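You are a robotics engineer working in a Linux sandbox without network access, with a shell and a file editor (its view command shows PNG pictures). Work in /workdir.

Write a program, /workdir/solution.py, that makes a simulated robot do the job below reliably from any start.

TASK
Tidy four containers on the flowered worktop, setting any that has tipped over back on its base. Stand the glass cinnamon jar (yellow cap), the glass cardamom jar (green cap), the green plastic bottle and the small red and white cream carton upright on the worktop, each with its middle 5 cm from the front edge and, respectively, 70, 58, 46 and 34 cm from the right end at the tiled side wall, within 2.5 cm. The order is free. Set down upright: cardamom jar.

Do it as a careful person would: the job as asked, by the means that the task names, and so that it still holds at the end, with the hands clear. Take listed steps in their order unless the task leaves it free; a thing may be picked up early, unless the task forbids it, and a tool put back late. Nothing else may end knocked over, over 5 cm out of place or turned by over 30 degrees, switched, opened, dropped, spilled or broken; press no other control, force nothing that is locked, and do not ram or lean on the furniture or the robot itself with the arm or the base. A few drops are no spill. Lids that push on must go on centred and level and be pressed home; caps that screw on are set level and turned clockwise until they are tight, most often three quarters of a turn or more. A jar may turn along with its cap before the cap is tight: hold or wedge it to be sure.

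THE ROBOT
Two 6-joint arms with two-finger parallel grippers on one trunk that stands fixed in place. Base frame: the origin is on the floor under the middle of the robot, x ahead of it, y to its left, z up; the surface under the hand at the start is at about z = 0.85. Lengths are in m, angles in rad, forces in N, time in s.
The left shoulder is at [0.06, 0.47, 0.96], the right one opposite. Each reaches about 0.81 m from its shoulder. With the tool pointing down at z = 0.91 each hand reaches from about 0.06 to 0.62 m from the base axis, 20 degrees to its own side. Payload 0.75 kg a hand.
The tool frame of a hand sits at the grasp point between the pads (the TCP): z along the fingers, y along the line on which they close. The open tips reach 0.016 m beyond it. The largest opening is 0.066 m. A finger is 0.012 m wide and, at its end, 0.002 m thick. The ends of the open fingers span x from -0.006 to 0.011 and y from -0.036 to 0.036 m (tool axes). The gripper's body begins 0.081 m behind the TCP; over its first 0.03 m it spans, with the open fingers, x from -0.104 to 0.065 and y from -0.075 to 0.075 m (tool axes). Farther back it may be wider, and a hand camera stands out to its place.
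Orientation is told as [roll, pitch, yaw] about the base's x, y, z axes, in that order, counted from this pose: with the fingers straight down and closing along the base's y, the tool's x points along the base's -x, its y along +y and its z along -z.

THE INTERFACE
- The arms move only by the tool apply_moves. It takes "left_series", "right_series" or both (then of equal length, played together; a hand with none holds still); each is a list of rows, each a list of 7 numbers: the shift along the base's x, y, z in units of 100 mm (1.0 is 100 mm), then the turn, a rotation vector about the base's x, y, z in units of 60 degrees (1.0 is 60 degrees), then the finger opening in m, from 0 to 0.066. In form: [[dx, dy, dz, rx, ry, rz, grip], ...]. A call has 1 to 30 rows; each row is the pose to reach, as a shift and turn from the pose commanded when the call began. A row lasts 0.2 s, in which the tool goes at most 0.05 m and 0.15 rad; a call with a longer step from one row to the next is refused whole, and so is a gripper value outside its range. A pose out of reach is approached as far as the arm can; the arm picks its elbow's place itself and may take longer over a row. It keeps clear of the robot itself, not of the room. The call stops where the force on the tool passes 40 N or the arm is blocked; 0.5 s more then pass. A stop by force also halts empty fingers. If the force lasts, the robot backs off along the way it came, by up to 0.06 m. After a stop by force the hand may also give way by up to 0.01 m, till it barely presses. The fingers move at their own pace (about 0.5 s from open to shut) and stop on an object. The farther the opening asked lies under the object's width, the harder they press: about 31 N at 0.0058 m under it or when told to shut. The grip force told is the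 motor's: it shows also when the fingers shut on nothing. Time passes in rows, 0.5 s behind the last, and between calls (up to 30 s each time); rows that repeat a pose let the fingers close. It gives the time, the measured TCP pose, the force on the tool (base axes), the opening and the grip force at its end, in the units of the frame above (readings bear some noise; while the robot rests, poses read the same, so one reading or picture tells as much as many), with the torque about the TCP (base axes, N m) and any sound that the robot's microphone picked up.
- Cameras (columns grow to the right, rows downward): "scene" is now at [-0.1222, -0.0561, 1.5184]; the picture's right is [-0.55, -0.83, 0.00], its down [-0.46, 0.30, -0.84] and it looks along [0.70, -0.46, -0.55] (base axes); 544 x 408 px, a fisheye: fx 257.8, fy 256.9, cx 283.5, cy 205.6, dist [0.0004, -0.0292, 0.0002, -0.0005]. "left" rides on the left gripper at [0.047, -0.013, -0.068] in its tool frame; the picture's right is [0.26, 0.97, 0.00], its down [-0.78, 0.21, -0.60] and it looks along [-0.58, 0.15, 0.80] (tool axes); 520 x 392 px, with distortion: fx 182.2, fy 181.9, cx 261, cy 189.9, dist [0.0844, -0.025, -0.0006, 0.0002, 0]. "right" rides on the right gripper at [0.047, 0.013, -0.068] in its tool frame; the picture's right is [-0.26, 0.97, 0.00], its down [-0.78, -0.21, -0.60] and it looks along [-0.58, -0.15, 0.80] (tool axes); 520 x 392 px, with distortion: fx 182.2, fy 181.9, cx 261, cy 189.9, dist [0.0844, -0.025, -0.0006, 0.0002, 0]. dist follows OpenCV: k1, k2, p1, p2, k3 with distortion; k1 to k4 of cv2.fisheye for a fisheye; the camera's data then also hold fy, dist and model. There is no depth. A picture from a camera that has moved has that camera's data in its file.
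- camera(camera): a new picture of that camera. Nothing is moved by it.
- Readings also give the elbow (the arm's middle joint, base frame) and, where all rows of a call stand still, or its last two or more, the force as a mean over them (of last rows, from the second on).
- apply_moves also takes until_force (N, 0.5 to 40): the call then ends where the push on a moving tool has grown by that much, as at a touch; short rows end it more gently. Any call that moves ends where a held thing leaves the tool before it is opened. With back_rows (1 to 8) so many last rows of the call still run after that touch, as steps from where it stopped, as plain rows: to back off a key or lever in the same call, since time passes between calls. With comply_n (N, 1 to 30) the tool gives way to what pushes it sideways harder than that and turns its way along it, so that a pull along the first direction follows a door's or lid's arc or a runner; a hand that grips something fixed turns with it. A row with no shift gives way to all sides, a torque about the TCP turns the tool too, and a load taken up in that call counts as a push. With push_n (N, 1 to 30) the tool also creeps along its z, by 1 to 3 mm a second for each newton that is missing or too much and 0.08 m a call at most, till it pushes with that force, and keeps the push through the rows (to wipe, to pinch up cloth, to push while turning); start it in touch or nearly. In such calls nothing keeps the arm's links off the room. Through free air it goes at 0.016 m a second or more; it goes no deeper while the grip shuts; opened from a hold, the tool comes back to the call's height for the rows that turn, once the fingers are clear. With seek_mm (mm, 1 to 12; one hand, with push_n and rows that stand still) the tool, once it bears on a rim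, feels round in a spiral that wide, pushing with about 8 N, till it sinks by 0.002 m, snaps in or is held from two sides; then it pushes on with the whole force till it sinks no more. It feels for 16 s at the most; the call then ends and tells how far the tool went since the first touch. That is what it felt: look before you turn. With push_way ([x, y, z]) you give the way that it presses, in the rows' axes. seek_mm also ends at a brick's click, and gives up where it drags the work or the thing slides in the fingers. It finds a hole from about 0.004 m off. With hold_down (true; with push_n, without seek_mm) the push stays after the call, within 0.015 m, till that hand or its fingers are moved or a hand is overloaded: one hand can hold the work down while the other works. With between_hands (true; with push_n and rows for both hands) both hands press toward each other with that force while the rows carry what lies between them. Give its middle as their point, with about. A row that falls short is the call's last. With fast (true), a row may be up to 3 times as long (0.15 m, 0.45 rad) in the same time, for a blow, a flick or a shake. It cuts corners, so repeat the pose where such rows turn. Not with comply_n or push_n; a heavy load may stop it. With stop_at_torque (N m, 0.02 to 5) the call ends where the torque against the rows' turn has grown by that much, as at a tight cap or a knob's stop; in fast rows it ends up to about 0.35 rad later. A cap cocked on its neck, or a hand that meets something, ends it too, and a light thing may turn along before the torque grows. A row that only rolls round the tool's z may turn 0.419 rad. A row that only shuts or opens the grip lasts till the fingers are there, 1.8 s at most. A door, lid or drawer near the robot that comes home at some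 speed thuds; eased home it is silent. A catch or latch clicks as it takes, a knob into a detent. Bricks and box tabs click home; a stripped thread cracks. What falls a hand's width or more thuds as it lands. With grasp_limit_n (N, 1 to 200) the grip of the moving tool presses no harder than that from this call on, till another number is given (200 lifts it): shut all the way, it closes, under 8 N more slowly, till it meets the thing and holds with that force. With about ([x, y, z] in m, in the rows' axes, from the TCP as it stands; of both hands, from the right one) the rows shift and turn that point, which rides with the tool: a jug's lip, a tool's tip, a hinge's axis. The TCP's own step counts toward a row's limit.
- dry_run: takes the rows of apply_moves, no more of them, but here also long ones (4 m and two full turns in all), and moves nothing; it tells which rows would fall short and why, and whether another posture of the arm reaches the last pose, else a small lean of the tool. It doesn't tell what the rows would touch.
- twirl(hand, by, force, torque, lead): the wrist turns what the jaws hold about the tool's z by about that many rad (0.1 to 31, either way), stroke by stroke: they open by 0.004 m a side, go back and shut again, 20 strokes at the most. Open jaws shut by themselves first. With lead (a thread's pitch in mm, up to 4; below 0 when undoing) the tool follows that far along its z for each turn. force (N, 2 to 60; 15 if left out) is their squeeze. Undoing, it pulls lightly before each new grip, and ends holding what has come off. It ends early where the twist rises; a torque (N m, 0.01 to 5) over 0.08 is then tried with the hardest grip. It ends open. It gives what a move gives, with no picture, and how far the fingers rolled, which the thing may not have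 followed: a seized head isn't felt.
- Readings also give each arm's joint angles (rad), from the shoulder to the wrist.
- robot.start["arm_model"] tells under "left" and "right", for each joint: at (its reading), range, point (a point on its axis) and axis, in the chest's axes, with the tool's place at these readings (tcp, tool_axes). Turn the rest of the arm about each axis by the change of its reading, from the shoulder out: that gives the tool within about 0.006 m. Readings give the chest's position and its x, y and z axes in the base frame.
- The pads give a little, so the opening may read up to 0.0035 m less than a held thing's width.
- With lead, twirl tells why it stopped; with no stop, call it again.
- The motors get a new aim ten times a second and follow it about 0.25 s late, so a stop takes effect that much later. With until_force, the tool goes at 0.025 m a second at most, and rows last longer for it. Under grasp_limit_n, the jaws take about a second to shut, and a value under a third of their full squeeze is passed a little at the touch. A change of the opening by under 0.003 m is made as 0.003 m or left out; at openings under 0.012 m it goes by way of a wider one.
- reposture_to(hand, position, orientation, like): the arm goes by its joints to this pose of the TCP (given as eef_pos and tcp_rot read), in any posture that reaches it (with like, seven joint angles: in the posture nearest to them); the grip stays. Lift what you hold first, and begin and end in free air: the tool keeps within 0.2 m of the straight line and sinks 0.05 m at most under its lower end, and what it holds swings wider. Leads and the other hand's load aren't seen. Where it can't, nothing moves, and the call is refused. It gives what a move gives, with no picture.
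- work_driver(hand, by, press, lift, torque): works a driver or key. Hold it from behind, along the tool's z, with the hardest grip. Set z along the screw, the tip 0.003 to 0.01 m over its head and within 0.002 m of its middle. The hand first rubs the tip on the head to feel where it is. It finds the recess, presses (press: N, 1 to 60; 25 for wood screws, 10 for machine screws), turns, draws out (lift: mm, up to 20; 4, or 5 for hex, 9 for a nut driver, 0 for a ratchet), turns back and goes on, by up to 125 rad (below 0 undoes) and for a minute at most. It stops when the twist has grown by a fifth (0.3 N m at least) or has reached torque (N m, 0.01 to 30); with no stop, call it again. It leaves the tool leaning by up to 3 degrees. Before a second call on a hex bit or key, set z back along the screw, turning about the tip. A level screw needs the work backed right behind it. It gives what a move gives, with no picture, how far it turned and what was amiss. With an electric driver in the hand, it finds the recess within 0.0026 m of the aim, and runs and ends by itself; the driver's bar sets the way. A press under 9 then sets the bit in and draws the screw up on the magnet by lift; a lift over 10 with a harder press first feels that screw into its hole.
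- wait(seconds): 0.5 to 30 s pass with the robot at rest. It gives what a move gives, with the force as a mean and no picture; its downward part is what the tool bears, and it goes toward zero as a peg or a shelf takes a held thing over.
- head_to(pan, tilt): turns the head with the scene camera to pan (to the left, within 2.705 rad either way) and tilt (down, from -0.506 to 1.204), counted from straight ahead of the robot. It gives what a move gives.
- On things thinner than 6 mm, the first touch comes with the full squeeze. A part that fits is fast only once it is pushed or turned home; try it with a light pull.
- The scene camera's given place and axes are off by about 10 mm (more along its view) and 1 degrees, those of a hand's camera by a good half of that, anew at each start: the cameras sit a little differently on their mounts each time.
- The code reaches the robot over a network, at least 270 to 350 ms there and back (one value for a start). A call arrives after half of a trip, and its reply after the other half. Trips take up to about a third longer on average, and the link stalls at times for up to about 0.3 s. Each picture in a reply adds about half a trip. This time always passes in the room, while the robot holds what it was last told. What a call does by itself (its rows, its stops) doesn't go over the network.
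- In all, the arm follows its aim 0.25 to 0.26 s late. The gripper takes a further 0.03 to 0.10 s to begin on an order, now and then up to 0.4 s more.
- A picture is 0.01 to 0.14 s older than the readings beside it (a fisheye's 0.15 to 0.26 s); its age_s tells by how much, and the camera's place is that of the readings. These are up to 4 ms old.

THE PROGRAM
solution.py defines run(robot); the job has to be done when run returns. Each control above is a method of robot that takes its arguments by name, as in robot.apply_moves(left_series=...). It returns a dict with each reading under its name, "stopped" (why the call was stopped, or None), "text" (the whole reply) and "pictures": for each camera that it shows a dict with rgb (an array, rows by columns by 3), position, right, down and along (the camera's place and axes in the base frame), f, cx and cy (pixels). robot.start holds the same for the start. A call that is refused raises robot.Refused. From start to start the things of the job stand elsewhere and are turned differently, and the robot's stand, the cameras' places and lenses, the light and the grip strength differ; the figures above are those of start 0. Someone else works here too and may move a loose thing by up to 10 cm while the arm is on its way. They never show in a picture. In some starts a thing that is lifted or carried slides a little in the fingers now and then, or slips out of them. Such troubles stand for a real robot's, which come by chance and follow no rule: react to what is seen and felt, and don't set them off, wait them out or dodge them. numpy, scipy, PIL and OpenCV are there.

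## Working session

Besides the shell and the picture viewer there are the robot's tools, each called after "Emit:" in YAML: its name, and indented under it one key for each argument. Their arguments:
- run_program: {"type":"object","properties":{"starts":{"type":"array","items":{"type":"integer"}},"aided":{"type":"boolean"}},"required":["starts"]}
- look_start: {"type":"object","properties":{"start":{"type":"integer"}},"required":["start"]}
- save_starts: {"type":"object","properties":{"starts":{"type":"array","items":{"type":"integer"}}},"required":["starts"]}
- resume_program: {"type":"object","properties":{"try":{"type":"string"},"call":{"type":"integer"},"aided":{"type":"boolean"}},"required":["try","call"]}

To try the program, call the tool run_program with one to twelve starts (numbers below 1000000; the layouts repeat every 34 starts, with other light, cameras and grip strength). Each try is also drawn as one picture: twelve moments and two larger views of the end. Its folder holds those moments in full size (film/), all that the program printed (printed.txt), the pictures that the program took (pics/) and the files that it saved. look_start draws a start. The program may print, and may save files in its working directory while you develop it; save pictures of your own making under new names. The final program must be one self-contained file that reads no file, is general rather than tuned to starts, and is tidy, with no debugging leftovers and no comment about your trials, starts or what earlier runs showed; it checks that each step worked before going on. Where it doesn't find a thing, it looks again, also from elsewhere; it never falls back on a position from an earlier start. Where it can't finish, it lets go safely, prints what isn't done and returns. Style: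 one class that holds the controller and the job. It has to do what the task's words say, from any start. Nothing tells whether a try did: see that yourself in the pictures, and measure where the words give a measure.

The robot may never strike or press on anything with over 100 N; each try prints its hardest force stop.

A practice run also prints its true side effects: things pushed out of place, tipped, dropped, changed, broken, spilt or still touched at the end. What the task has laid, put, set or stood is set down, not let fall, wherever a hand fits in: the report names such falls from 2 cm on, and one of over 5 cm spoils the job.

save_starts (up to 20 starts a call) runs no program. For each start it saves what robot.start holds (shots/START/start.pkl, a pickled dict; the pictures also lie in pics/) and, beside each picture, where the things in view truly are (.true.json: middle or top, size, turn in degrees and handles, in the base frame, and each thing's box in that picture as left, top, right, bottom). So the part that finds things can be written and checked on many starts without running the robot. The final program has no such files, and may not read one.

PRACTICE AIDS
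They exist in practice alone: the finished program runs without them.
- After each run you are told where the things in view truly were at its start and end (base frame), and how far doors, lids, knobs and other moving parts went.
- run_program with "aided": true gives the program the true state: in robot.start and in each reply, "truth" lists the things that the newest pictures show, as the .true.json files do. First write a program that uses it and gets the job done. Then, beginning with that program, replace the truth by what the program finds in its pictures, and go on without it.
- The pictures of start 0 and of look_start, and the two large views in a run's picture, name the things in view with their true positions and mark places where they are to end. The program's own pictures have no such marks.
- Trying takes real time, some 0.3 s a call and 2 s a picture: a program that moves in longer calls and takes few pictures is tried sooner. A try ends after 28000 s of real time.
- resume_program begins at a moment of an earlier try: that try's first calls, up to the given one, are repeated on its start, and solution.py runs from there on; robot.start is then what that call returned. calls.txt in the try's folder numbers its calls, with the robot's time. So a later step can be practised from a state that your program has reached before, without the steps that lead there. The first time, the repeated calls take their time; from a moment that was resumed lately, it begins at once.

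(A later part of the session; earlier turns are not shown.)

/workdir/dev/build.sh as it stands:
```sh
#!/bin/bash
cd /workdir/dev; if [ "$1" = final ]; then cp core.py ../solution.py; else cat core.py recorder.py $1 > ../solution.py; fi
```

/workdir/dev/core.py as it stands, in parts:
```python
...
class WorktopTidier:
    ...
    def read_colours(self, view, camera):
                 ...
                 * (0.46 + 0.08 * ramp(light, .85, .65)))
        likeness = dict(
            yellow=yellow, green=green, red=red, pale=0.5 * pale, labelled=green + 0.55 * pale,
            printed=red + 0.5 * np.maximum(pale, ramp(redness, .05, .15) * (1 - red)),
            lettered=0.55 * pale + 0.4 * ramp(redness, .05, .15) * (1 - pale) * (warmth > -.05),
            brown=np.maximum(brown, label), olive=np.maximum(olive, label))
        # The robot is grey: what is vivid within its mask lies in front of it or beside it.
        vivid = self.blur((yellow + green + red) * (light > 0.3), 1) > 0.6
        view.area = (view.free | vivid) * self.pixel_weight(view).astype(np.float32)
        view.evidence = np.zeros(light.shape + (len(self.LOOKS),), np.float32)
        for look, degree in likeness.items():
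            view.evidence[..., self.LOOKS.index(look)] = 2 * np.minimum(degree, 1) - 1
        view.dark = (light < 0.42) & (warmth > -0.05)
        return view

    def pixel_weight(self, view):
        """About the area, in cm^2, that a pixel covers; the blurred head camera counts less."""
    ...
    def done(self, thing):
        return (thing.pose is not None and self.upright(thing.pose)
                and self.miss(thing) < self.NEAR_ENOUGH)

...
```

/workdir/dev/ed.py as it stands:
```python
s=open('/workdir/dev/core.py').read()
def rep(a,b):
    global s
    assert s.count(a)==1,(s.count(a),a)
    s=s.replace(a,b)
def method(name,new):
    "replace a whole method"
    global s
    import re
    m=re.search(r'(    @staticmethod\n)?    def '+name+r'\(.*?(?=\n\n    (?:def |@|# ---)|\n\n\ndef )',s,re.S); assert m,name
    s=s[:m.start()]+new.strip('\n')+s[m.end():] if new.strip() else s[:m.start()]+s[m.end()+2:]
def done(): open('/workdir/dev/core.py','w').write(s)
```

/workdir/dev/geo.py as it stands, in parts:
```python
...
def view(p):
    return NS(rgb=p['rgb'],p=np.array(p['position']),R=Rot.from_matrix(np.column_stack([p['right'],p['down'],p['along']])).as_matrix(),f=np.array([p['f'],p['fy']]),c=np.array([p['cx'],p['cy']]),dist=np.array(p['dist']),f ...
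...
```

View /workdir/runs/012_start386001/film.png

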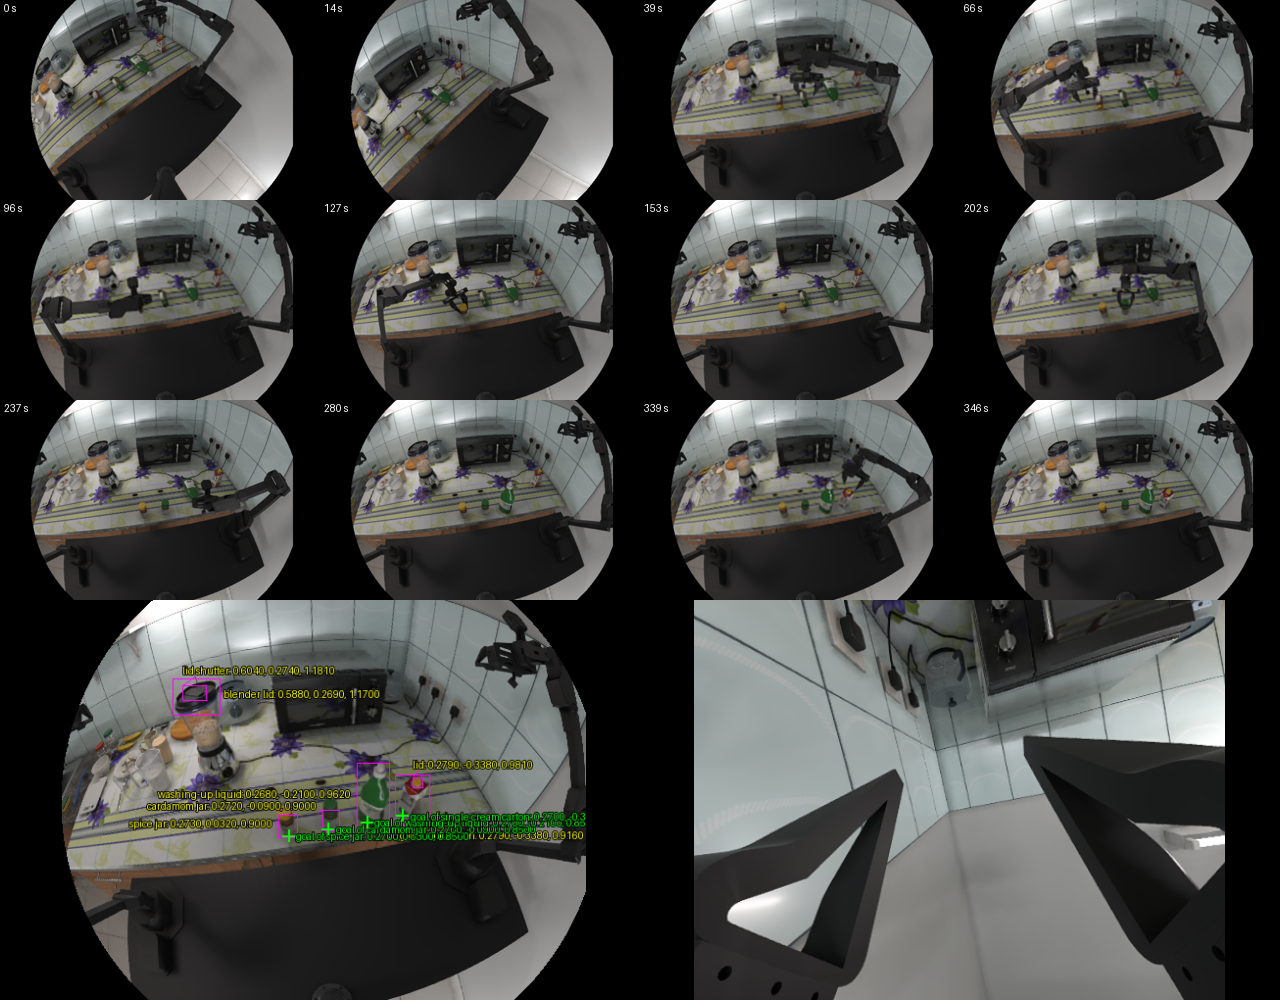

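```bash
cd /workdir/dev; python3 - <<'E'
from ed import *
rep('''        view.area = (view.free | vivid) * self.pixel_weight(view)
''','''        view.area = (view.free | vivid) * self.pixel_weight(view).astype(np.float32)
''')
done()
E
for r in 011_start34 009_start103; do OMP_NUM_THREADS=1 python3 mem.py core $r | tail -16; done; cp core.py core_v5.py; ./build.sh final; cd ..; cmp solution.py dev/core.py && echo final; awk 'length>100' solution.py | wc -l; diff dev/core_v4.py solution.py
```

```text
call  12 measure_worktop  rss 129 peak 157 cpu 3.1
call  13 update           rss 155 peak 157 cpu 0.6
call  26 fit_hand_mount   rss 155 peak 228 cpu 0.2
call  26 calibrate_hand   rss 156 peak 228 cpu 1.7
call  26 look_around      rss 193 peak 228 cpu 1.8
call  39 fit_hand_mount   rss 193 peak 272 cpu 0.2
call  39 calibrate_hand   rss 228 peak 272 cpu 1.5
call  39 look_around      rss 231 peak 272 cpu 1.6
call  40 update           rss 246 peak 272 cpu 8.8
call  40 survey           rss 165 peak 284 cpu 13.1
call  40 next_move        rss 165 peak 284 cpu 0.2
green bottle [-0.9897  0.1429  0.      0.4772 -0.1965  0.875 ]
cream carton [-0.875   0.4841  0.      0.4087 -0.3139  0.8785]
cinnamon jar [-1.      0.0025  0.      0.4101  0.1028  0.8715]
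cardamom jar [-1.      0.0058  0.      0.4097 -0.0513  0.8715]
cinnamon jar 0.20469940680357127
call  12 measure_worktop  rss 129 peak 158 cpu 3.2
call  13 update           rss 153 peak 158 cpu 0.5
call  26 fit_hand_mount   rss 154 peak 227 cpu 0.2
call  26 calibrate_hand   rss 164 peak 227 cpu 1.8
call  26 look_around      rss 192 peak 227 cpu 1.9
call  39 fit_hand_mount   rss 192 peak 271 cpu 0.3
call  39 calibrate_hand   rss 192 peak 271 cpu 1.8
call  39 look_around      rss 230 peak 271 cpu 2.0
call  40 update           rss 245 peak 271 cpu 9.0
call  40 survey           rss 244 peak 283 cpu 13.8
call  40 next_move        rss 244 peak 283 cpu 0.1
green bottle [-1.     -0.0011  0.      0.4912 -0.2415  0.875 ]
cream carton [ 0.      0.      1.      0.4374 -0.4615  0.85  ]
cinnamon jar [-1.     -0.0022  0.      0.4106  0.1022  0.8715]
cardamom jar [-0.9999 -0.0156  0.      0.4103 -0.0504  0.8715]
cinnamon jar 0.13662516331007704
final
0
332,334c332,335
<         view.area = (view.free | vivid) * self.pixel_weight(view)
<         view.evidence = np.stack([(2 * np.minimum(likeness.get(look, 0.5), 1) - 1) * view.area
<                                   for look in self.LOOKS], axis=-1)
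---
>         view.area = (view.free | vivid) * self.pixel_weight(view).astype(np.float32)
>         view.evidence = np.zeros(light.shape + (len(self.LOOKS),), np.float32)
>         for look, degree in likeness.items():
>             view.evidence[..., self.LOOKS.index(look)] = 2 * np.minimum(degree, 1) - 1
631,632c632,637
<         return sum(view.evidence[self.paint(view, thing, pose, view.zoom)].sum() / view.zoom ** 2
<                    for view in views)
---
>         total = 0.0
>         for view in views:
>             rows, columns, looks = self.paint(view, thing, pose, view.zoom)
>             evidence = view.evidence[rows, columns, looks] * view.area[rows, columns]
>             total += evidence.sum() / view.zoom ** 2
>         return total
639,641c644,646
<             shares = self.VIVID[looks]
<             seen += view.evidence[rows, columns, looks][shares > 0].clip(0).sum() / view.zoom ** 2
<             needed += (shares * view.area[rows, columns]).sum() / view.zoom ** 2
---
>             shares, area = self.VIVID[looks], view.area[rows, columns] / view.zoom ** 2
>             seen += (view.evidence[rows, columns, looks].clip(0) * area)[shares > 0].sum()
>             needed += (shares * area).sum()
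667c672
<         patches = self.blur(view.evidence[..., self.LOOKS.index(look)] > 0,
---
>         patches = self.blur(view.evidence[..., self.LOOKS.index(look)] * view.area > 0,
705,706c710
<         rest = ~self.grow(self.silhouette(view, thing), 3)
<         return self.changed(view, area=view.area * rest, evidence=view.evidence * rest[..., None])
---
>         return self.changed(view, area=view.area * ~self.grow(self.silhouette(view, thing), 3))
```

Emit:
run_program:
  starts: [512345,3400,8123,64007,199999,333337,620031]

```text
start 512345: the program ran to its end; ended at 334 s after 150 calls; force stops 0; side effects: none; picture: runs/013_start512345/film.png
truly, at the start (base frame, m): spice jar middle [0.361, 0.052, 0.872], turned -90.0 degrees; front worktop top [0.345, 0.25, 0.85], turned -90.0 degrees; cardamom jar middle [0.36, -0.102, 0.872], turned -90.0 degrees; washing-up liquid middle [0.378, -0.291, 0.875], turned -90.0 degrees; single cream carton middle [0.441, -0.503, 0.916], turned 106.0 degrees; plastic milk jug middle [0.561, 0.555, 0.925], turned 120.0 degrees; blender lid middle [0.588, 0.268, 1.17], turned -90.0 degrees; blender jar middle [0.588, 0.269, 1.068], turned -90.0 degrees; lid shutter middle [0.604, 0.274, 1.181], slid to 0.0 (shut 0.0, open 0.014); tall glass middle [0.54, 0.68, 0.918], turned -90.0 degrees; pitted date middle [0.521, -0.29, 0.858], turned 0.0 degrees; lid middle [0.315, -0.102, 0.872], turned -90.0 degrees; blender base middle [0.588, 0.269, 0.919], turned -90.0 degrees; blender speed dial middle [0.517, 0.221, 0.89], turned to 0.0 degrees (shut 0.0, open 100.0); pitted date middle [0.44, -0.09, 0.858], turned 0.0 degrees; tall glass middle [0.66, 0.65, 0.918], turned -90.0 degrees
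truly, at the end (base frame, m): spice jar middle [0.274, 0.031, 0.9], turned -130.0 degrees; front worktop top [0.345, 0.25, 0.85], turned -90.0 degrees; cardamom jar middle [0.269, -0.091, 0.9], turned -135.0 degrees; washing-up liquid middle [0.268, -0.205, 0.963], turned -136.0 degrees; single cream carton middle [0.271, -0.328, 0.916], turned 105.0 degrees; lid middle [0.271, -0.328, 0.981], turned 105.0 degrees; blender lid middle [0.588, 0.268, 1.17], turned -90.0 degrees; lid shutter middle [0.604, 0.274, 1.181], slid to 0.0 (shut 0.0, open 0.014)
truly, parts that move: lid shutter slides from 0 (shut) to 14 (open) mm: 0 at the start, 0 to 0 on the way, 0 at the end; blender speed dial turns from 0 (shut) to 100 (open) degrees: 0 at the start, 0 to 0 on the way, 0 at the end; microwave power dial turns from 0 (shut) to 180 (open) degrees: 180 at the start, 180 to 180 on the way, 180 at the end; microwave timer dial turns from 0 (shut) to 300 (open) degrees: 0 at the start, 0 to 0 on the way, 0 at the end; microwave door turns from 0 (shut) to 100 (open) degrees: 0 at the start, 0 to 0 on the way, 0 at the end; right cupboard door turns from 0 (shut) to 108 (open) degrees: 0 at the start, 0 to 0 on the way, 0 at the end; narrow cupboard door turns from 0 (shut) to 108 (open) degrees: 0 at the start, 0 to 0 on the way, 0 at the end
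Done: the green bottle stands 0.5 cm from its place.
Done: the cream carton stands 0.3 cm from its place.
Done: the cinnamon jar stands 0.4 cm from its place.
Done: the cardamom jar stands 0.3 cm from its place.

start 3400: the program ran to its end; ended at 428 s after 189 calls; force stops 0; side effects: none; picture: runs/013_start3400/film.png
truly, at the start (base frame, m): spice jar middle [0.361, 0.102, 0.872], turned -90.0 degrees; front worktop top [0.345, 0.3, 0.85], turned -90.0 degrees; cardamom jar middle [0.36, -0.052, 0.872], turned -90.0 degrees; washing-up liquid middle [0.366, -0.188, 0.875], turned -88.0 degrees; single cream carton middle [0.35, -0.293, 0.878], turned -132.0 degrees; lid middle [0.302, -0.25, 0.877], turned -132.0 degrees; blender lid middle [0.588, 0.318, 1.17], turned -90.0 degrees; lid shutter middle [0.604, 0.324, 1.181], slid to 0.0 (shut 0.0, open 0.014); blender jar middle [0.588, 0.319, 1.068], turned -90.0 degrees; lid middle [0.315, -0.052, 0.872], turned -90.0 degrees; pitted date middle [0.521, -0.24, 0.858], turned 4.0 degrees; plastic milk jug middle [0.561, 0.605, 0.925], turned 120.0 degrees; blender speed dial middle [0.517, 0.271, 0.89], turned to 0.0 degrees (shut 0.0, open 100.0); pitted date middle [0.44, -0.04, 0.858], turned 0.0 degrees; blender base middle [0.588, 0.319, 0.919], turned -90.0 degrees; blender cord middle [0.598, -0.232, 0.863]
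truly, at the end (base frame, m): spice jar middle [0.272, 0.083, 0.9], turned -149.0 degrees; front worktop top [0.345, 0.3, 0.85], turned -90.0 degrees; cardamom jar middle [0.271, -0.038, 0.9], turned -152.0 degrees; washing-up liquid middle [0.268, -0.158, 0.963], turned -137.0 degrees; single cream carton middle [0.269, -0.275, 0.916], turned -148.0 degrees; blender lid middle [0.588, 0.318, 1.17], turned -90.0 degrees; lid shutter middle [0.604, 0.324, 1.181], slid to 0.0 (shut 0.0, open 0.014); lid middle [0.269, -0.275, 0.981], turned -148.0 degrees; blender plug middle [0.58, -0.608, 1.02], turned 180.0 degrees; blender jar middle [0.588, 0.319, 1.068], turned -90.0 degrees
truly, parts that move: lid shutter slides from 0 (shut) to 14 (open) mm: 0 at the start, 0 to 0 on the way, 0 at the end; blender speed dial turns from 0 (shut) to 100 (open) degrees: 0 at the start, 0 to 0 on the way, 0 at the end; microwave power dial turns from 0 (shut) to 180 (open) degrees: 180 at the start, 180 to 180 on the way, 180 at the end; microwave timer dial turns from 0 (shut) to 300 (open) degrees: 0 at the start, 0 to 0 on the way, 0 at the end; microwave door turns from 0 (shut) to 100 (open) degrees: 0 at the start, 0 to 0 on the way, 0 at the end; right cupboard door turns from 0 (shut) to 108 (open) degrees: 0 at the start, 0 to 0 on the way, 0 at the end; narrow cupboard door turns from 0 (shut) to 108 (open) degrees: 0 at the start, 0 to 0 on the way, 0 at the end
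Done: the green bottle stands 0.2 cm from its place.
Done: the cream carton stands 0.3 cm from its place.
Done: the cinnamon jar stands 0.2 cm from its place.
Done: the cardamom jar stands 0.1 cm from its place.

start 8123: the program ran to its end; ended at 337 s after 149 calls; force stops 0; side effects: none; picture: runs/013_start8123/film.png
truly, at the start (base frame, m): spice jar middle [0.361, 0.102, 0.872], turned -90.0 degrees; front worktop top [0.345, 0.3, 0.85], turned -90.0 degrees; cardamom jar middle [0.36, -0.052, 0.872], turned -90.0 degrees; washing-up liquid middle [0.373, -0.217, 0.875], turned -95.0 degrees; single cream carton middle [0.408, -0.308, 0.916], turned -3.0 degrees; lid middle [0.408, -0.308, 0.981], turned -3.0 degrees; blender jar middle [0.588, 0.319, 1.068], turned -90.0 degrees; blender lid middle [0.588, 0.318, 1.17], turned -90.0 degrees; plastic milk jug middle [0.561, 0.605, 0.925], turned 120.0 degrees; lid shutter middle [0.604, 0.324, 1.181], slid to 0.0 (shut 0.0, open 0.014); blender base middle [0.588, 0.319, 0.919], turned -90.0 degrees; blender speed dial middle [0.517, 0.271, 0.89], turned to 0.0 degrees (shut 0.0, open 100.0); pitted date middle [0.521, -0.24, 0.858], turned 0.0 degrees; lid middle [0.315, -0.052, 0.872], turned -90.0 degrees; tall glass middle [0.54, 0.73, 0.918], turned -90.0 degrees; blender cord middle [0.598, -0.232, 0.863]
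truly, at the end (base frame, m): spice jar middle [0.272, 0.084, 0.9], turned -149.0 degrees; front worktop top [0.345, 0.3, 0.85], turned -90.0 degrees; cardamom jar middle [0.269, -0.035, 0.9], turned -151.0 degrees; washing-up liquid middle [0.268, -0.157, 0.962], turned -128.0 degrees; single cream carton middle [0.275, -0.276, 0.916], turned -3.0 degrees; blender lid middle [0.588, 0.318, 1.17], turned -90.0 degrees; lid shutter middle [0.604, 0.324, 1.181], slid to 0.0 (shut 0.0, open 0.014); lid middle [0.275, -0.276, 0.981], turned -3.0 degrees; blender plug middle [0.58, -0.608, 1.02], turned 180.0 degrees; blender jar middle [0.588, 0.319, 1.068], turned -90.0 degrees
truly, parts that move: lid shutter slides from 0 (shut) to 14 (open) mm: 0 at the start, 0 to 0 on the way, 0 at the end; blender speed dial turns from 0 (shut) to 100 (open) degrees: 0 at the start, 0 to 0 on the way, 0 at the end; microwave power dial turns from 0 (shut) to 180 (open) degrees: 180 at the start, 180 to 180 on the way, 180 at the end; microwave timer dial turns from 0 (shut) to 300 (open) degrees: 0 at the start, 0 to 0 on the way, 0 at the end; microwave door turns from 0 (shut) to 100 (open) degrees: 0 at the start, 0 to 0 on the way, 0 at the end; blender drive coupling turns from 0 (shut) to 360 (open) degrees: 0 at the start, 0 to 0 on the way, 0 at the end; right cupboard door turns from 0 (shut) to 108 (open) degrees: 0 at the start, 0 to 0 on the way, 0 at the end; narrow cupboard door turns from 0 (shut) to 108 (open) degrees: 0 at the start, 0 to 0 on the way, 0 at the end
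Done: the green bottle stands 0.2 cm from its place.
Done: the cream carton stands 0.4 cm from its place.
Done: the cinnamon jar stands 0.3 cm from its place.
Done: the cardamom jar stands 0.4 cm from its place.

start 64007: the program ran to its end; ended at 345 s after 152 calls; force stops 0; side effects: none; picture: runs/013_start64007/film.png
truly, at the start (base frame, m): spice jar middle [0.361, 0.102, 0.872], turned -90.0 degrees; front worktop top [0.345, 0.3, 0.85], turned -90.0 degrees; cardamom jar middle [0.36, -0.052, 0.872], turned -90.0 degrees; washing-up liquid middle [0.378, -0.241, 0.875], turned -90.0 degrees; single cream carton middle [0.434, -0.362, 0.916], turned -55.0 degrees; lid middle [0.434, -0.362, 0.981], turned -55.0 degrees; lid middle [0.317, 0.102, 0.872], turned -90.0 degrees; lid middle [0.315, -0.052, 0.872], turned -90.0 degrees; pitted date middle [0.44, -0.04, 0.858], turned 0.0 degrees; pitted date middle [0.44, 0.13, 0.858], turned 0.0 degrees; microwave power dial middle [0.723, -0.301, 1.034], turned to 180.0 degrees (shut 0.0, open 180.0); blender cord middle [0.598, -0.232, 0.863]; blender speed dial middle [0.517, 0.271, 0.89], turned to 0.0 degrees (shut 0.0, open 100.0); microwave timer dial middle [0.723, -0.301, 0.942], turned to 0.0 degrees (shut 0.0, open 300.0); blender jar middle [0.587, 0.32, 1.068], turned -90.0 degrees; blender lid middle [0.588, 0.319, 1.17], turned -90.0 degrees
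truly, at the end (base frame, m): spice jar middle [0.271, 0.085, 0.9], turned -148.0 degrees; front worktop top [0.345, 0.3, 0.85], turned -90.0 degrees; cardamom jar middle [0.269, -0.037, 0.9], turned -154.0 degrees; washing-up liquid middle [0.268, -0.157, 0.963], turned -138.0 degrees; single cream carton middle [0.272, -0.279, 0.916], turned -55.0 degrees; blender lid middle [0.588, 0.319, 1.17], turned -90.0 degrees; lid shutter middle [0.604, 0.324, 1.181], slid to 0.0 (shut 0.0, open 0.014); lid middle [0.272, -0.279, 0.981], turned -55.0 degrees; blender plug middle [0.58, -0.608, 1.02], turned -180.0 degrees; blender jar middle [0.587, 0.32, 1.068], turned -90.0 degrees
truly, parts that move: microwave power dial turns from 0 (shut) to 180 (open) degrees: 180 at the start, 180 to 180 on the way, 180 at the end; blender speed dial turns from 0 (shut) to 100 (open) degrees: 0 at the start, 0 to 0 on the way, 0 at the end; microwave timer dial turns from 0 (shut) to 300 (open) degrees: 0 at the start, 0 to 0 on the way, 0 at the end; lid shutter slides from 0 (shut) to 14 (open) mm: 0 at the start, 0 to 0 on the way, 0 at the end; right cupboard door turns from 0 (shut) to 108 (open) degrees: 0 at the start, 0 to 0 on the way, 0 at the end; microwave door turns from 0 (shut) to 100 (open) degrees: 0 at the start, 0 to 0 on the way, 0 at the end; narrow cupboard door turns from 0 (shut) to 108 (open) degrees: 0 at the start, 0 to 0 on the way, 0 at the end
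Done: the green bottle stands 0.2 cm from its place.
Done: the cream carton stands 0.1 cm from its place.
Done: the cinnamon jar stands 0.4 cm from its place.
Done: the cardamom jar stands 0.3 cm from its place.

start 199999: the program ran to its end; ended at 348 s after 160 calls; force stops 0; side effects: none; picture: runs/013_start199999/film.png
truly, at the start (base frame, m): spice jar middle [0.411, 0.052, 0.872], turned -90.0 degrees; front worktop top [0.395, 0.25, 0.85], turned -90.0 degrees; cardamom jar middle [0.41, -0.102, 0.872], turned -90.0 degrees; washing-up liquid middle [0.428, -0.291, 0.875], turned -90.0 degrees; single cream carton middle [0.496, -0.396, 0.916], turned 113.0 degrees; lid middle [0.496, -0.396, 0.981], turned 113.0 degrees; lid middle [0.367, 0.052, 0.872], turned -90.0 degrees; lid middle [0.365, -0.102, 0.872], turned -90.0 degrees; pitted date middle [0.49, 0.08, 0.858], turned 0.0 degrees; pitted date middle [0.571, -0.29, 0.858], turned 0.0 degrees; pitted date middle [0.49, -0.09, 0.858], turned 0.0 degrees; blender cord middle [0.648, -0.282, 0.863]; blender speed dial middle [0.567, 0.221, 0.89], turned to 0.0 degrees (shut 0.0, open 100.0); microwave power dial middle [0.773, -0.351, 1.034], turned to 180.0 degrees (shut 0.0, open 180.0); blender jar middle [0.638, 0.269, 1.068], turned -90.0 degrees; blender lid middle [0.638, 0.268, 1.17], turned -90.0 degrees
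truly, at the end (base frame, m): spice jar middle [0.326, 0.035, 0.9], turned -117.0 degrees; front worktop top [0.395, 0.25, 0.85], turned -90.0 degrees; cardamom jar middle [0.32, -0.089, 0.9], turned -153.0 degrees; washing-up liquid middle [0.318, -0.208, 0.963], turned -135.0 degrees; single cream carton middle [0.321, -0.327, 0.916], turned 113.0 degrees; lid middle [0.321, -0.327, 0.981], turned 113.0 degrees; blender lid middle [0.638, 0.268, 1.17], turned -90.0 degrees; lid shutter middle [0.654, 0.274, 1.181], slid to 0.0 (shut 0.0, open 0.014)
truly, parts that move: blender speed dial turns from 0 (shut) to 100 (open) degrees: 0 at the start, 0 to 0 on the way, 0 at the end; microwave power dial turns from 0 (shut) to 180 (open) degrees: 180 at the start, 180 to 180 on the way, 180 at the end; lid shutter slides from 0 (shut) to 14 (open) mm: 0 at the start, 0 to 0 on the way, 0 at the end; microwave timer dial turns from 0 (shut) to 300 (open) degrees: 0 at the start, 0 to 0 on the way, 0 at the end; right cupboard door turns from 0 (shut) to 108 (open) degrees: 0 at the start, 0 to 0 on the way, 0 at the end; microwave door turns from 0 (shut) to 100 (open) degrees: 0 at the start, 0 to 0 on the way, 0 at the end; narrow cupboard door turns from 0 (shut) to 108 (open) degrees: 0 at the start, 0 to 0 on the way, 0 at the end
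Done: the green bottle stands 0.3 cm from its place.
Done: the cream carton stands 0.3 cm from its place.
Done: the cinnamon jar stands 0.6 cm from its place.
Done: the cardamom jar stands 0.1 cm from its place.

start 333337: the program ran to its end; ended at 432 s after 186 calls; force stops 0; side effects: none; picture: runs/013_start333337/film.png
truly, at the start (base frame, m): spice jar middle [0.361, 0.102, 0.872], turned -90.0 degrees; front worktop top [0.345, 0.3, 0.85], turned -90.0 degrees; cardamom jar middle [0.36, -0.052, 0.872], turned -90.0 degrees; washing-up liquid middle [0.378, -0.241, 0.875], turned -90.0 degrees; single cream carton middle [0.435, -0.46, 0.916], turned 48.0 degrees; lid middle [0.317, 0.102, 0.872], turned -90.0 degrees; lid middle [0.315, -0.052, 0.872], turned -90.0 degrees; pitted date middle [0.44, -0.04, 0.858], turned 0.0 degrees; pitted date middle [0.44, 0.13, 0.858], turned 0.0 degrees; pitted date middle [0.521, -0.24, 0.858], turned 0.0 degrees; blender cord middle [0.598, -0.232, 0.863]; blender speed dial middle [0.517, 0.271, 0.89], turned to 0.0 degrees (shut 0.0, open 100.0); blender jar middle [0.588, 0.319, 1.068], turned -90.0 degrees; microwave power dial middle [0.723, -0.301, 1.034], turned to 180.0 degrees (shut 0.0, open 180.0); blender lid middle [0.588, 0.318, 1.17], turned -90.0 degrees; lid shutter middle [0.604, 0.324, 1.181], slid to 0.0 (shut 0.0, open 0.014)
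truly, at the end (base frame, m): spice jar middle [0.27, 0.084, 0.9], turned -149.0 degrees; front worktop top [0.345, 0.3, 0.85], turned -90.0 degrees; cardamom jar middle [0.268, -0.038, 0.9], turned -151.0 degrees; washing-up liquid middle [0.268, -0.154, 0.963], turned -132.0 degrees; single cream carton middle [0.268, -0.274, 0.916], turned 49.0 degrees; blender lid middle [0.588, 0.318, 1.17], turned -90.0 degrees; lid shutter middle [0.604, 0.324, 1.181], slid to 0.0 (shut 0.0, open 0.014); lid middle [0.268, -0.274, 0.981], turned 49.0 degrees; blender plug middle [0.58, -0.608, 1.02], turned 180.0 degrees; blender jar middle [0.588, 0.319, 1.068], turned -90.0 degrees
truly, parts that move: blender speed dial turns from 0 (shut) to 100 (open) degrees: 0 at the start, 0 to 0 on the way, 0 at the end; microwave power dial turns from 0 (shut) to 180 (open) degrees: 180 at the start, 180 to 180 on the way, 180 at the end; lid shutter slides from 0 (shut) to 14 (open) mm: 0 at the start, 0 to 0 on the way, 0 at the end; microwave timer dial turns from 0 (shut) to 300 (open) degrees: 0 at the start, 0 to 0 on the way, 0 at the end; right cupboard door turns from 0 (shut) to 108 (open) degrees: 0 at the start, 0 to 0 on the way, 0 at the end; microwave door turns from 0 (shut) to 100 (open) degrees: 0 at the start, 0 to 0 on the way, 0 at the end
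Done: the green bottle stands 0.5 cm from its place.
Done: the cream carton stands 0.5 cm from its place.
Done: the cinnamon jar stands 0.3 cm from its place.
Done: the cardamom jar stands 0.4 cm from its place.

start 620031: the program ran to its end; ended at 350 s after 153 calls; force stops 0; side effects: none; picture: runs/013_start620031/film.png
truly, at the start (base frame, m): spice jar middle [0.411, 0.102, 0.872], turned -90.0 degrees; front worktop top [0.395, 0.3, 0.85], turned -90.0 degrees; cardamom jar middle [0.41, -0.052, 0.872], turned -90.0 degrees; washing-up liquid middle [0.428, -0.241, 0.875], turned -90.0 degrees; single cream carton middle [0.508, -0.374, 0.916], turned 54.0 degrees; lid middle [0.508, -0.374, 0.981], turned 54.0 degrees; lid middle [0.367, 0.102, 0.872], turned -90.0 degrees; lid middle [0.365, -0.052, 0.872], turned -90.0 degrees; pitted date middle [0.49, -0.04, 0.858], turned 0.0 degrees; pitted date middle [0.49, 0.13, 0.858], turned 0.0 degrees; pitted date middle [0.571, -0.24, 0.858], turned 0.0 degrees; blender cord middle [0.648, -0.232, 0.863]; blender plug middle [0.63, -0.608, 1.02], turned 180.0 degrees; blender speed dial middle [0.567, 0.271, 0.89], turned to 0.0 degrees (shut 0.0, open 100.0); microwave power dial middle [0.773, -0.301, 1.034], turned to 180.0 degrees (shut 0.0, open 180.0); microwave timer dial middle [0.773, -0.301, 0.942], turned to 0.0 degrees (shut 0.0, open 300.0)
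truly, at the end (base frame, m): spice jar middle [0.322, 0.085, 0.9], turned -134.0 degrees; front worktop top [0.395, 0.3, 0.85], turned -90.0 degrees; cardamom jar middle [0.322, -0.04, 0.9], turned -166.0 degrees; washing-up liquid middle [0.316, -0.154, 0.963], turned -137.0 degrees; single cream carton middle [0.322, -0.278, 0.916], turned 54.0 degrees; lid middle [0.322, -0.278, 0.981], turned 54.0 degrees; blender lid middle [0.638, 0.318, 1.17], turned -90.0 degrees; lid shutter middle [0.654, 0.324, 1.181], slid to 0.0 (shut 0.0, open 0.014)
truly, parts that move: blender speed dial turns from 0 (shut) to 100 (open) degrees: 0 at the start, 0 to 0 on the way, 0 at the end; microwave power dial turns from 0 (shut) to 180 (open) degrees: 180 at the start, 180 to 180 on the way, 180 at the end; microwave timer dial turns from 0 (shut) to 300 (open) degrees: 0 at the start, 0 to 0 on the way, 0 at the end; lid shutter slides from 0 (shut) to 14 (open) mm: 0 at the start, 0 to 0 on the way, 0 at the end; right cupboard door turns from 0 (shut) to 108 (open) degrees: 0 at the start, 0 to 0 on the way, 0 at the end; microwave door turns from 0 (shut) to 100 (open) degrees: 0 at the start, 0 to 0 on the way, 0 at the end; narrow cupboard door turns from 0 (shut) to 108 (open) degrees: 0 at the start, 0 to 0 on the way, 0 at the end
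Done: the green bottle stands 0.4 cm from its place.
Done: the cream carton stands 0.3 cm from its place.
Done: the cinnamon jar stands 0.5 cm from its place.
Done: the cardamom jar stands 0.2 cm from its place.
```

Emit:
run_program:
  starts: [1717,45062,271828,458900,742424,909091]

```text
start 1717: the program ran to its end; ended at 457 s after 197 calls; force stops 0; side effects: none; picture: runs/014_start1717/film.png
truly, at the start (base frame, m): spice jar middle [0.361, 0.102, 0.872], turned -90.0 degrees; front worktop top [0.345, 0.3, 0.85], turned -90.0 degrees; cardamom jar middle [0.36, -0.052, 0.872], turned -90.0 degrees; washing-up liquid middle [0.378, -0.241, 0.875], turned -90.0 degrees; single cream carton middle [0.458, -0.417, 0.916], turned -63.0 degrees; lid middle [0.315, -0.052, 0.872], turned -90.0 degrees; lid middle [0.317, 0.102, 0.872], turned -90.0 degrees; pitted date middle [0.44, -0.04, 0.858], turned 0.0 degrees; pitted date middle [0.44, 0.13, 0.858], turned 0.0 degrees; lid middle [0.458, -0.417, 0.981], turned -63.0 degrees; pitted date middle [0.521, -0.24, 0.858], turned 0.0 degrees; blender speed dial middle [0.517, 0.271, 0.89], turned to 0.0 degrees (shut 0.0, open 100.0); blender cord middle [0.598, -0.232, 0.863]; blender jar middle [0.588, 0.319, 1.068], turned -90.0 degrees; blender lid middle [0.588, 0.318, 1.17], turned -90.0 degrees; lid shutter middle [0.604, 0.324, 1.181], slid to 0.0 (shut 0.0, open 0.014)
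truly, at the end (base frame, m): spice jar middle [0.273, 0.083, 0.9], turned -149.0 degrees; front worktop top [0.345, 0.3, 0.85], turned -90.0 degrees; cardamom jar middle [0.27, -0.039, 0.9], turned -151.0 degrees; washing-up liquid middle [0.269, -0.158, 0.963], turned -122.0 degrees; single cream carton middle [0.272, -0.277, 0.916], turned -63.0 degrees; blender lid middle [0.588, 0.318, 1.17], turned -90.0 degrees; lid shutter middle [0.604, 0.324, 1.181], slid to 0.0 (shut 0.0, open 0.014); lid middle [0.272, -0.277, 0.981], turned -63.0 degrees; blender plug middle [0.58, -0.608, 1.02], turned 180.0 degrees; blender jar middle [0.588, 0.319, 1.068], turned -90.0 degrees
truly, parts that move: blender speed dial turns from 0 (shut) to 100 (open) degrees: 0 at the start, 0 to 0 on the way, 0 at the end; lid shutter slides from 0 (shut) to 14 (open) mm: 0 at the start, 0 to 0 on the way, 0 at the end; microwave power dial turns from 0 (shut) to 180 (open) degrees: 180 at the start, 180 to 180 on the way, 180 at the end; microwave timer dial turns from 0 (shut) to 300 (open) degrees: 0 at the start, 0 to 0 on the way, 0 at the end; right cupboard door turns from 0 (shut) to 108 (open) degrees: 0 at the start, 0 to 0 on the way, 0 at the end; microwave door turns from 0 (shut) to 100 (open) degrees: 0 at the start, 0 to 0 on the way, 0 at the end; narrow cupboard door turns from 0 (shut) to 108 (open) degrees: 0 at the start, 0 to 0 on the way, 0 at the end
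Done: the green bottle stands 0.0 cm from its place.
Done: the cream carton stands 0.3 cm from its place.
Done: the cinnamon jar stands 0.4 cm from its place.
Done: the cardamom jar stands 0.1 cm from its place.

start 45062: the program ran to its end; ended at 354 s after 154 calls; force stops 0; side effects: none; picture: runs/014_start45062/film.png
truly, at the start (base frame, m): spice jar middle [0.361, 0.102, 0.872], turned -90.0 degrees; front worktop top [0.345, 0.3, 0.85], turned -90.0 degrees; cardamom jar middle [0.36, -0.052, 0.872], turned -90.0 degrees; washing-up liquid middle [0.378, -0.241, 0.875], turned -90.0 degrees; single cream carton middle [0.442, -0.468, 0.916], turned -73.0 degrees; lid middle [0.317, 0.102, 0.872], turned -90.0 degrees; lid middle [0.315, -0.052, 0.872], turned -90.0 degrees; pitted date middle [0.44, -0.04, 0.858], turned 0.0 degrees; pitted date middle [0.44, 0.13, 0.858], turned 0.0 degrees; lid middle [0.442, -0.468, 0.981], turned -73.0 degrees; blender speed dial middle [0.517, 0.271, 0.89], turned to 0.0 degrees (shut 0.0, open 100.0); pitted date middle [0.521, -0.24, 0.858], turned 0.0 degrees; blender jar middle [0.588, 0.319, 1.068], turned -90.0 degrees; blender lid middle [0.588, 0.318, 1.17], turned -90.0 degrees; lid shutter middle [0.604, 0.324, 1.181], slid to 0.0 (shut 0.0, open 0.014); blender cord middle [0.598, -0.232, 0.863]
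truly, at the end (base frame, m): spice jar middle [0.272, 0.084, 0.9], turned -149.0 degrees; front worktop top [0.345, 0.3, 0.85], turned -90.0 degrees; cardamom jar middle [0.27, -0.037, 0.9], turned -151.0 degrees; washing-up liquid middle [0.268, -0.155, 0.963], turned -121.0 degrees; single cream carton middle [0.27, -0.273, 0.916], turned -72.0 degrees; blender lid middle [0.588, 0.318, 1.17], turned -90.0 degrees; lid shutter middle [0.604, 0.324, 1.181], slid to 0.0 (shut 0.0, open 0.014); lid middle [0.27, -0.273, 0.981], turned -72.0 degrees; blender plug middle [0.58, -0.608, 1.02], turned 180.0 degrees; blender jar middle [0.588, 0.319, 1.068], turned -90.0 degrees
truly, parts that move: blender speed dial turns from 0 (shut) to 100 (open) degrees: 0 at the start, 0 to 0 on the way, 0 at the end; lid shutter slides from 0 (shut) to 14 (open) mm: 0 at the start, 0 to 0 on the way, 0 at the end; microwave power dial turns from 0 (shut) to 180 (open) degrees: 180 at the start, 180 to 180 on the way, 180 at the end; microwave timer dial turns from 0 (shut) to 300 (open) degrees: 0 at the start, 0 to 0 on the way, 0 at the end; microwave door turns from 0 (shut) to 100 (open) degrees: 0 at the start, 0 to 0 on the way, 0 at the end; right cupboard door turns from 0 (shut) to 108 (open) degrees: 0 at the start, 0 to 0 on the way, 0 at the end; narrow cupboard door turns from 0 (shut) to 108 (open) degrees: 0 at the start, 0 to 0 on the way, 0 at the end
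Done: the green bottle stands 0.5 cm from its place.
Done: the cream carton stands 0.7 cm from its place.
Done: the cinnamon jar stands 0.4 cm from its place.
Done: the cardamom jar stands 0.2 cm from its place.

start 271828: the program ran to its end; ended at 329 s after 143 calls; force stops 0; side effects: none; picture: runs/014_start271828/film.png
truly, at the start (base frame, m): spice jar middle [0.361, 0.102, 0.872], turned -90.0 degrees; front worktop top [0.345, 0.3, 0.85], turned -90.0 degrees; cardamom jar middle [0.36, -0.052, 0.872], turned -90.0 degrees; washing-up liquid middle [0.378, -0.241, 0.875], turned -90.0 degrees; single cream carton middle [0.429, -0.415, 0.916], turned 175.0 degrees; lid middle [0.429, -0.415, 0.981], turned 175.0 degrees; blender jar middle [0.587, 0.32, 1.068], turned -90.0 degrees; blender lid middle [0.588, 0.319, 1.17], turned -90.0 degrees; plastic milk jug middle [0.561, 0.605, 0.925], turned 120.0 degrees; lid shutter middle [0.604, 0.324, 1.181], slid to 0.0 (shut 0.0, open 0.014); blender base middle [0.588, 0.319, 0.919], turned -90.0 degrees; blender speed dial middle [0.517, 0.271, 0.89], turned to 0.0 degrees (shut 0.0, open 100.0); pitted date middle [0.521, -0.24, 0.858], turned 0.0 degrees; lid middle [0.315, -0.052, 0.872], turned -90.0 degrees; pitted date middle [0.44, -0.04, 0.858], turned 0.0 degrees; tall glass middle [0.54, 0.73, 0.918], turned -90.0 degrees
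truly, at the end (base frame, m): spice jar middle [0.272, 0.081, 0.9], turned -149.0 degrees; front worktop top [0.345, 0.3, 0.85], turned -90.0 degrees; cardamom jar middle [0.268, -0.037, 0.9], turned -152.0 degrees; washing-up liquid middle [0.267, -0.152, 0.963], turned -137.0 degrees; single cream carton middle [0.272, -0.277, 0.916], turned 175.0 degrees; blender lid middle [0.588, 0.319, 1.17], turned -90.0 degrees; lid shutter middle [0.604, 0.324, 1.181], slid to 0.0 (shut 0.0, open 0.014); lid middle [0.272, -0.277, 0.981], turned 175.0 degrees; blender jar middle [0.587, 0.32, 1.068], turned -90.0 degrees; blender plug middle [0.58, -0.608, 1.02], turned -180.0 degrees
truly, parts that move: lid shutter slides from 0 (shut) to 14 (open) mm: 0 at the start, 0 to 0 on the way, 0 at the end; blender speed dial turns from 0 (shut) to 100 (open) degrees: 0 at the start, 0 to 0 on the way, 0 at the end; microwave power dial turns from 0 (shut) to 180 (open) degrees: 180 at the start, 180 to 180 on the way, 180 at the end; microwave timer dial turns from 0 (shut) to 300 (open) degrees: 0 at the start, 0 to 0 on the way, 0 at the end; microwave door turns from 0 (shut) to 100 (open) degrees: 0 at the start, 0 to 0 on the way, 0 at the end; right cupboard door turns from 0 (shut) to 108 (open) degrees: 0 at the start, 0 to 0 on the way, 0 at the end; narrow cupboard door turns from 0 (shut) to 108 (open) degrees: 0 at the start, 0 to 0 on the way, 0 at the end
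Done: the green bottle stands 0.7 cm from its place.
Done: the cream carton stands 0.3 cm from its place.
Done: the cinnamon jar stands 0.1 cm from its place.
Done: the cardamom jar stands 0.4 cm from its place.

start 458900: the program ran to its end; ended at 343 s after 148 calls; force stops 0; side effects: none; picture: runs/014_start458900/film.png
truly, at the start (base frame, m): spice jar middle [0.361, 0.102, 0.872], turned -90.0 degrees; front worktop top [0.345, 0.3, 0.85], turned -90.0 degrees; cardamom jar middle [0.36, -0.052, 0.872], turned -90.0 degrees; washing-up liquid middle [0.378, -0.241, 0.875], turned -90.0 degrees; single cream carton middle [0.417, -0.378, 0.916], turned 8.0 degrees; lid middle [0.417, -0.378, 0.981], turned 8.0 degrees; lid middle [0.315, -0.052, 0.872], turned -90.0 degrees; lid middle [0.317, 0.102, 0.872], turned -90.0 degrees; pitted date middle [0.44, -0.04, 0.858], turned 0.0 degrees; pitted date middle [0.521, -0.24, 0.858], turned 0.0 degrees; pitted date middle [0.44, 0.13, 0.858], turned 0.0 degrees; blender cord middle [0.598, -0.232, 0.863]; microwave power dial middle [0.723, -0.301, 1.034], turned to 180.0 degrees (shut 0.0, open 180.0); microwave timer dial middle [0.723, -0.301, 0.942], turned to 0.0 degrees (shut 0.0, open 300.0); blender plug middle [0.58, -0.608, 1.02], turned 180.0 degrees; blender speed dial middle [0.517, 0.271, 0.89], turned to 0.0 degrees (shut 0.0, open 100.0)
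truly, at the end (base frame, m): spice jar middle [0.273, 0.083, 0.9], turned -150.0 degrees; front worktop top [0.345, 0.3, 0.85], turned -90.0 degrees; cardamom jar middle [0.268, -0.038, 0.9], turned -151.0 degrees; washing-up liquid middle [0.27, -0.157, 0.963], turned -138.0 degrees; single cream carton middle [0.271, -0.277, 0.916], turned 9.0 degrees; blender lid middle [0.588, 0.318, 1.17], turned -90.0 degrees; lid shutter middle [0.604, 0.324, 1.181], slid to 0.0 (shut 0.0, open 0.014); lid middle [0.271, -0.277, 0.981], turned 9.0 degrees; blender plug middle [0.58, -0.608, 1.02], turned 180.0 degrees; blender jar middle [0.588, 0.319, 1.068], turned -90.0 degrees
truly, parts that move: microwave power dial turns from 0 (shut) to 180 (open) degrees: 180 at the start, 180 to 180 on the way, 180 at the end; microwave timer dial turns from 0 (shut) to 300 (open) degrees: 0 at the start, 0 to 0 on the way, 0 at the end; blender speed dial turns from 0 (shut) to 100 (open) degrees: 0 at the start, 0 to 0 on the way, 0 at the end; lid shutter slides from 0 (shut) to 14 (open) mm: 0 at the start, 0 to 0 on the way, 0 at the end; right cupboard door turns from 0 (shut) to 108 (open) degrees: 0 at the start, 0 to 0 on the way, 0 at the end; microwave door turns from 0 (shut) to 100 (open) degrees: 0 at the start, 0 to 0 on the way, 0 at the end; narrow cupboard door turns from 0 (shut) to 108 (open) degrees: 0 at the start, 0 to 0 on the way, 0 at the end
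Done: the green bottle stands 0.3 cm from its place.
Done: the cream carton stands 0.1 cm from its place.
Done: the cinnamon jar stands 0.3 cm from its place.
Done: the cardamom jar stands 0.3 cm from its place.

start 742424: the program ran to its end; ended at 352 s after 150 calls; force stops 0; side effects: none; picture: runs/014_start742424/film.png
truly, at the start (base frame, m): spice jar middle [0.361, 0.102, 0.872], turned -90.0 degrees; front worktop top [0.345, 0.3, 0.85], turned -90.0 degrees; cardamom jar middle [0.36, -0.052, 0.872], turned -90.0 degrees; washing-up liquid middle [0.366, -0.183, 0.875], turned -97.0 degrees; single cream carton middle [0.351, -0.283, 0.878], turned -118.0 degrees; blender lid middle [0.588, 0.318, 1.17], turned -90.0 degrees; lid middle [0.294, -0.253, 0.877], turned -118.0 degrees; blender jar middle [0.588, 0.319, 1.068], turned -90.0 degrees; lid shutter middle [0.604, 0.324, 1.181], slid to 0.0 (shut 0.0, open 0.014); lid middle [0.315, -0.052, 0.872], turned -90.0 degrees; plastic milk jug middle [0.561, 0.605, 0.925], turned 120.0 degrees; blender base middle [0.588, 0.319, 0.919], turned -90.0 degrees; blender speed dial middle [0.517, 0.271, 0.89], turned to 0.0 degrees (shut 0.0, open 100.0); pitted date middle [0.521, -0.24, 0.858], turned 4.0 degrees; tall glass middle [0.54, 0.73, 0.918], turned -90.0 degrees; lid middle [0.317, 0.102, 0.872], turned -90.0 degrees
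truly, at the end (base frame, m): spice jar middle [0.274, 0.084, 0.9], turned -149.0 degrees; front worktop top [0.345, 0.3, 0.85], turned -90.0 degrees; cardamom jar middle [0.27, -0.038, 0.9], turned -150.0 degrees; washing-up liquid middle [0.267, -0.156, 0.963], turned -137.0 degrees; single cream carton middle [0.272, -0.28, 0.916], turned -148.0 degrees; blender lid middle [0.588, 0.318, 1.17], turned -90.0 degrees; lid shutter middle [0.604, 0.324, 1.181], slid to 0.0 (shut 0.0, open 0.014); lid middle [0.272, -0.28, 0.981], turned -148.0 degrees; blender plug middle [0.58, -0.608, 1.02], turned 180.0 degrees
truly, parts that move: lid shutter slides from 0 (shut) to 14 (open) mm: 0 at the start, 0 to 0 on the way, 0 at the end; blender speed dial turns from 0 (shut) to 100 (open) degrees: 0 at the start, 0 to 0 on the way, 0 at the end; microwave power dial turns from 0 (shut) to 180 (open) degrees: 180 at the start, 180 to 180 on the way, 180 at the end; microwave timer dial turns from 0 (shut) to 300 (open) degrees: 0 at the start, 0 to 0 on the way, 0 at the end; microwave door turns from 0 (shut) to 100 (open) degrees: 0 at the start, 0 to 0 on the way, 0 at the end; right cupboard door turns from 0 (shut) to 108 (open) degrees: 0 at the start, 0 to 0 on the way, 0 at the end; narrow cupboard door turns from 0 (shut) to 108 (open) degrees: 0 at the start, 0 to 0 on the way, 0 at the end
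Done: the green bottle stands 0.3 cm from its place.
Done: the cream carton stands 0.3 cm from its place.
Done: the cinnamon jar stands 0.5 cm from its place.
Done: the cardamom jar stands 0.1 cm from its place.

start 909091: the program ran to its end; ended at 446 s after 194 calls; force stops 0; side effects: none; picture: runs/014_start909091/film.png
truly, at the start (base frame, m): spice jar middle [0.361, 0.052, 0.872], turned -90.0 degrees; front worktop top [0.345, 0.25, 0.85], turned -90.0 degrees; cardamom jar middle [0.36, -0.102, 0.872], turned -90.0 degrees; washing-up liquid middle [0.378, -0.291, 0.875], turned -90.0 degrees; single cream carton middle [0.441, -0.503, 0.916], turned 106.0 degrees; lid middle [0.441, -0.503, 0.981], turned 106.0 degrees; blender lid middle [0.588, 0.269, 1.17], turned -90.0 degrees; blender plug middle [0.58, -0.658, 1.02], turned -180.0 degrees; plastic milk jug middle [0.561, 0.555, 0.925], turned 120.0 degrees; lid shutter middle [0.604, 0.274, 1.181], slid to 0.0 (shut 0.0, open 0.014); blender jar middle [0.587, 0.27, 1.068], turned -90.0 degrees; pitted date middle [0.521, -0.29, 0.858], turned 0.0 degrees; tall glass middle [0.54, 0.68, 0.918], turned -90.0 degrees; blender speed dial middle [0.517, 0.221, 0.89], turned to 0.0 degrees (shut 0.0, open 100.0); blender base middle [0.588, 0.269, 0.919], turned -90.0 degrees; microwave power dial middle [0.723, -0.351, 1.034], turned to 180.0 degrees (shut 0.0, open 180.0)
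truly, at the end (base frame, m): spice jar middle [0.271, 0.027, 0.9], turned -146.0 degrees; front worktop top [0.345, 0.25, 0.85], turned -90.0 degrees; cardamom jar middle [0.274, -0.092, 0.9], turned -138.0 degrees; washing-up liquid middle [0.267, -0.208, 0.963], turned -99.0 degrees; single cream carton middle [0.276, -0.341, 0.916], turned 109.0 degrees; lid middle [0.276, -0.341, 0.981], turned 109.0 degrees; blender lid middle [0.588, 0.269, 1.17], turned -90.0 degrees; lid shutter middle [0.604, 0.274, 1.181], slid to 0.0 (shut 0.0, open 0.014)
truly, parts that move: lid shutter slides from 0 (shut) to 14 (open) mm: 0 at the start, 0 to 0 on the way, 0 at the end; blender speed dial turns from 0 (shut) to 100 (open) degrees: 0 at the start, 0 to 0 on the way, 0 at the end; microwave power dial turns from 0 (shut) to 180 (open) degrees: 180 at the start, 180 to 180 on the way, 180 at the end; microwave timer dial turns from 0 (shut) to 300 (open) degrees: 0 at the start, 0 to 0 on the way, 0 at the end; microwave door turns from 0 (shut) to 100 (open) degrees: 0 at the start, 0 to 0 on the way, 0 at the end; right cupboard door turns from 0 (shut) to 108 (open) degrees: 0 at the start, 0 to 0 on the way, 0 at the end
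Done: the green bottle stands 0.3 cm from its place.
Done: the cream carton stands 1.1 cm from its place.
Done: the cinnamon jar stands 0.5 cm from its place.
Done: the cardamom jar stands 0.5 cm from its place.
```

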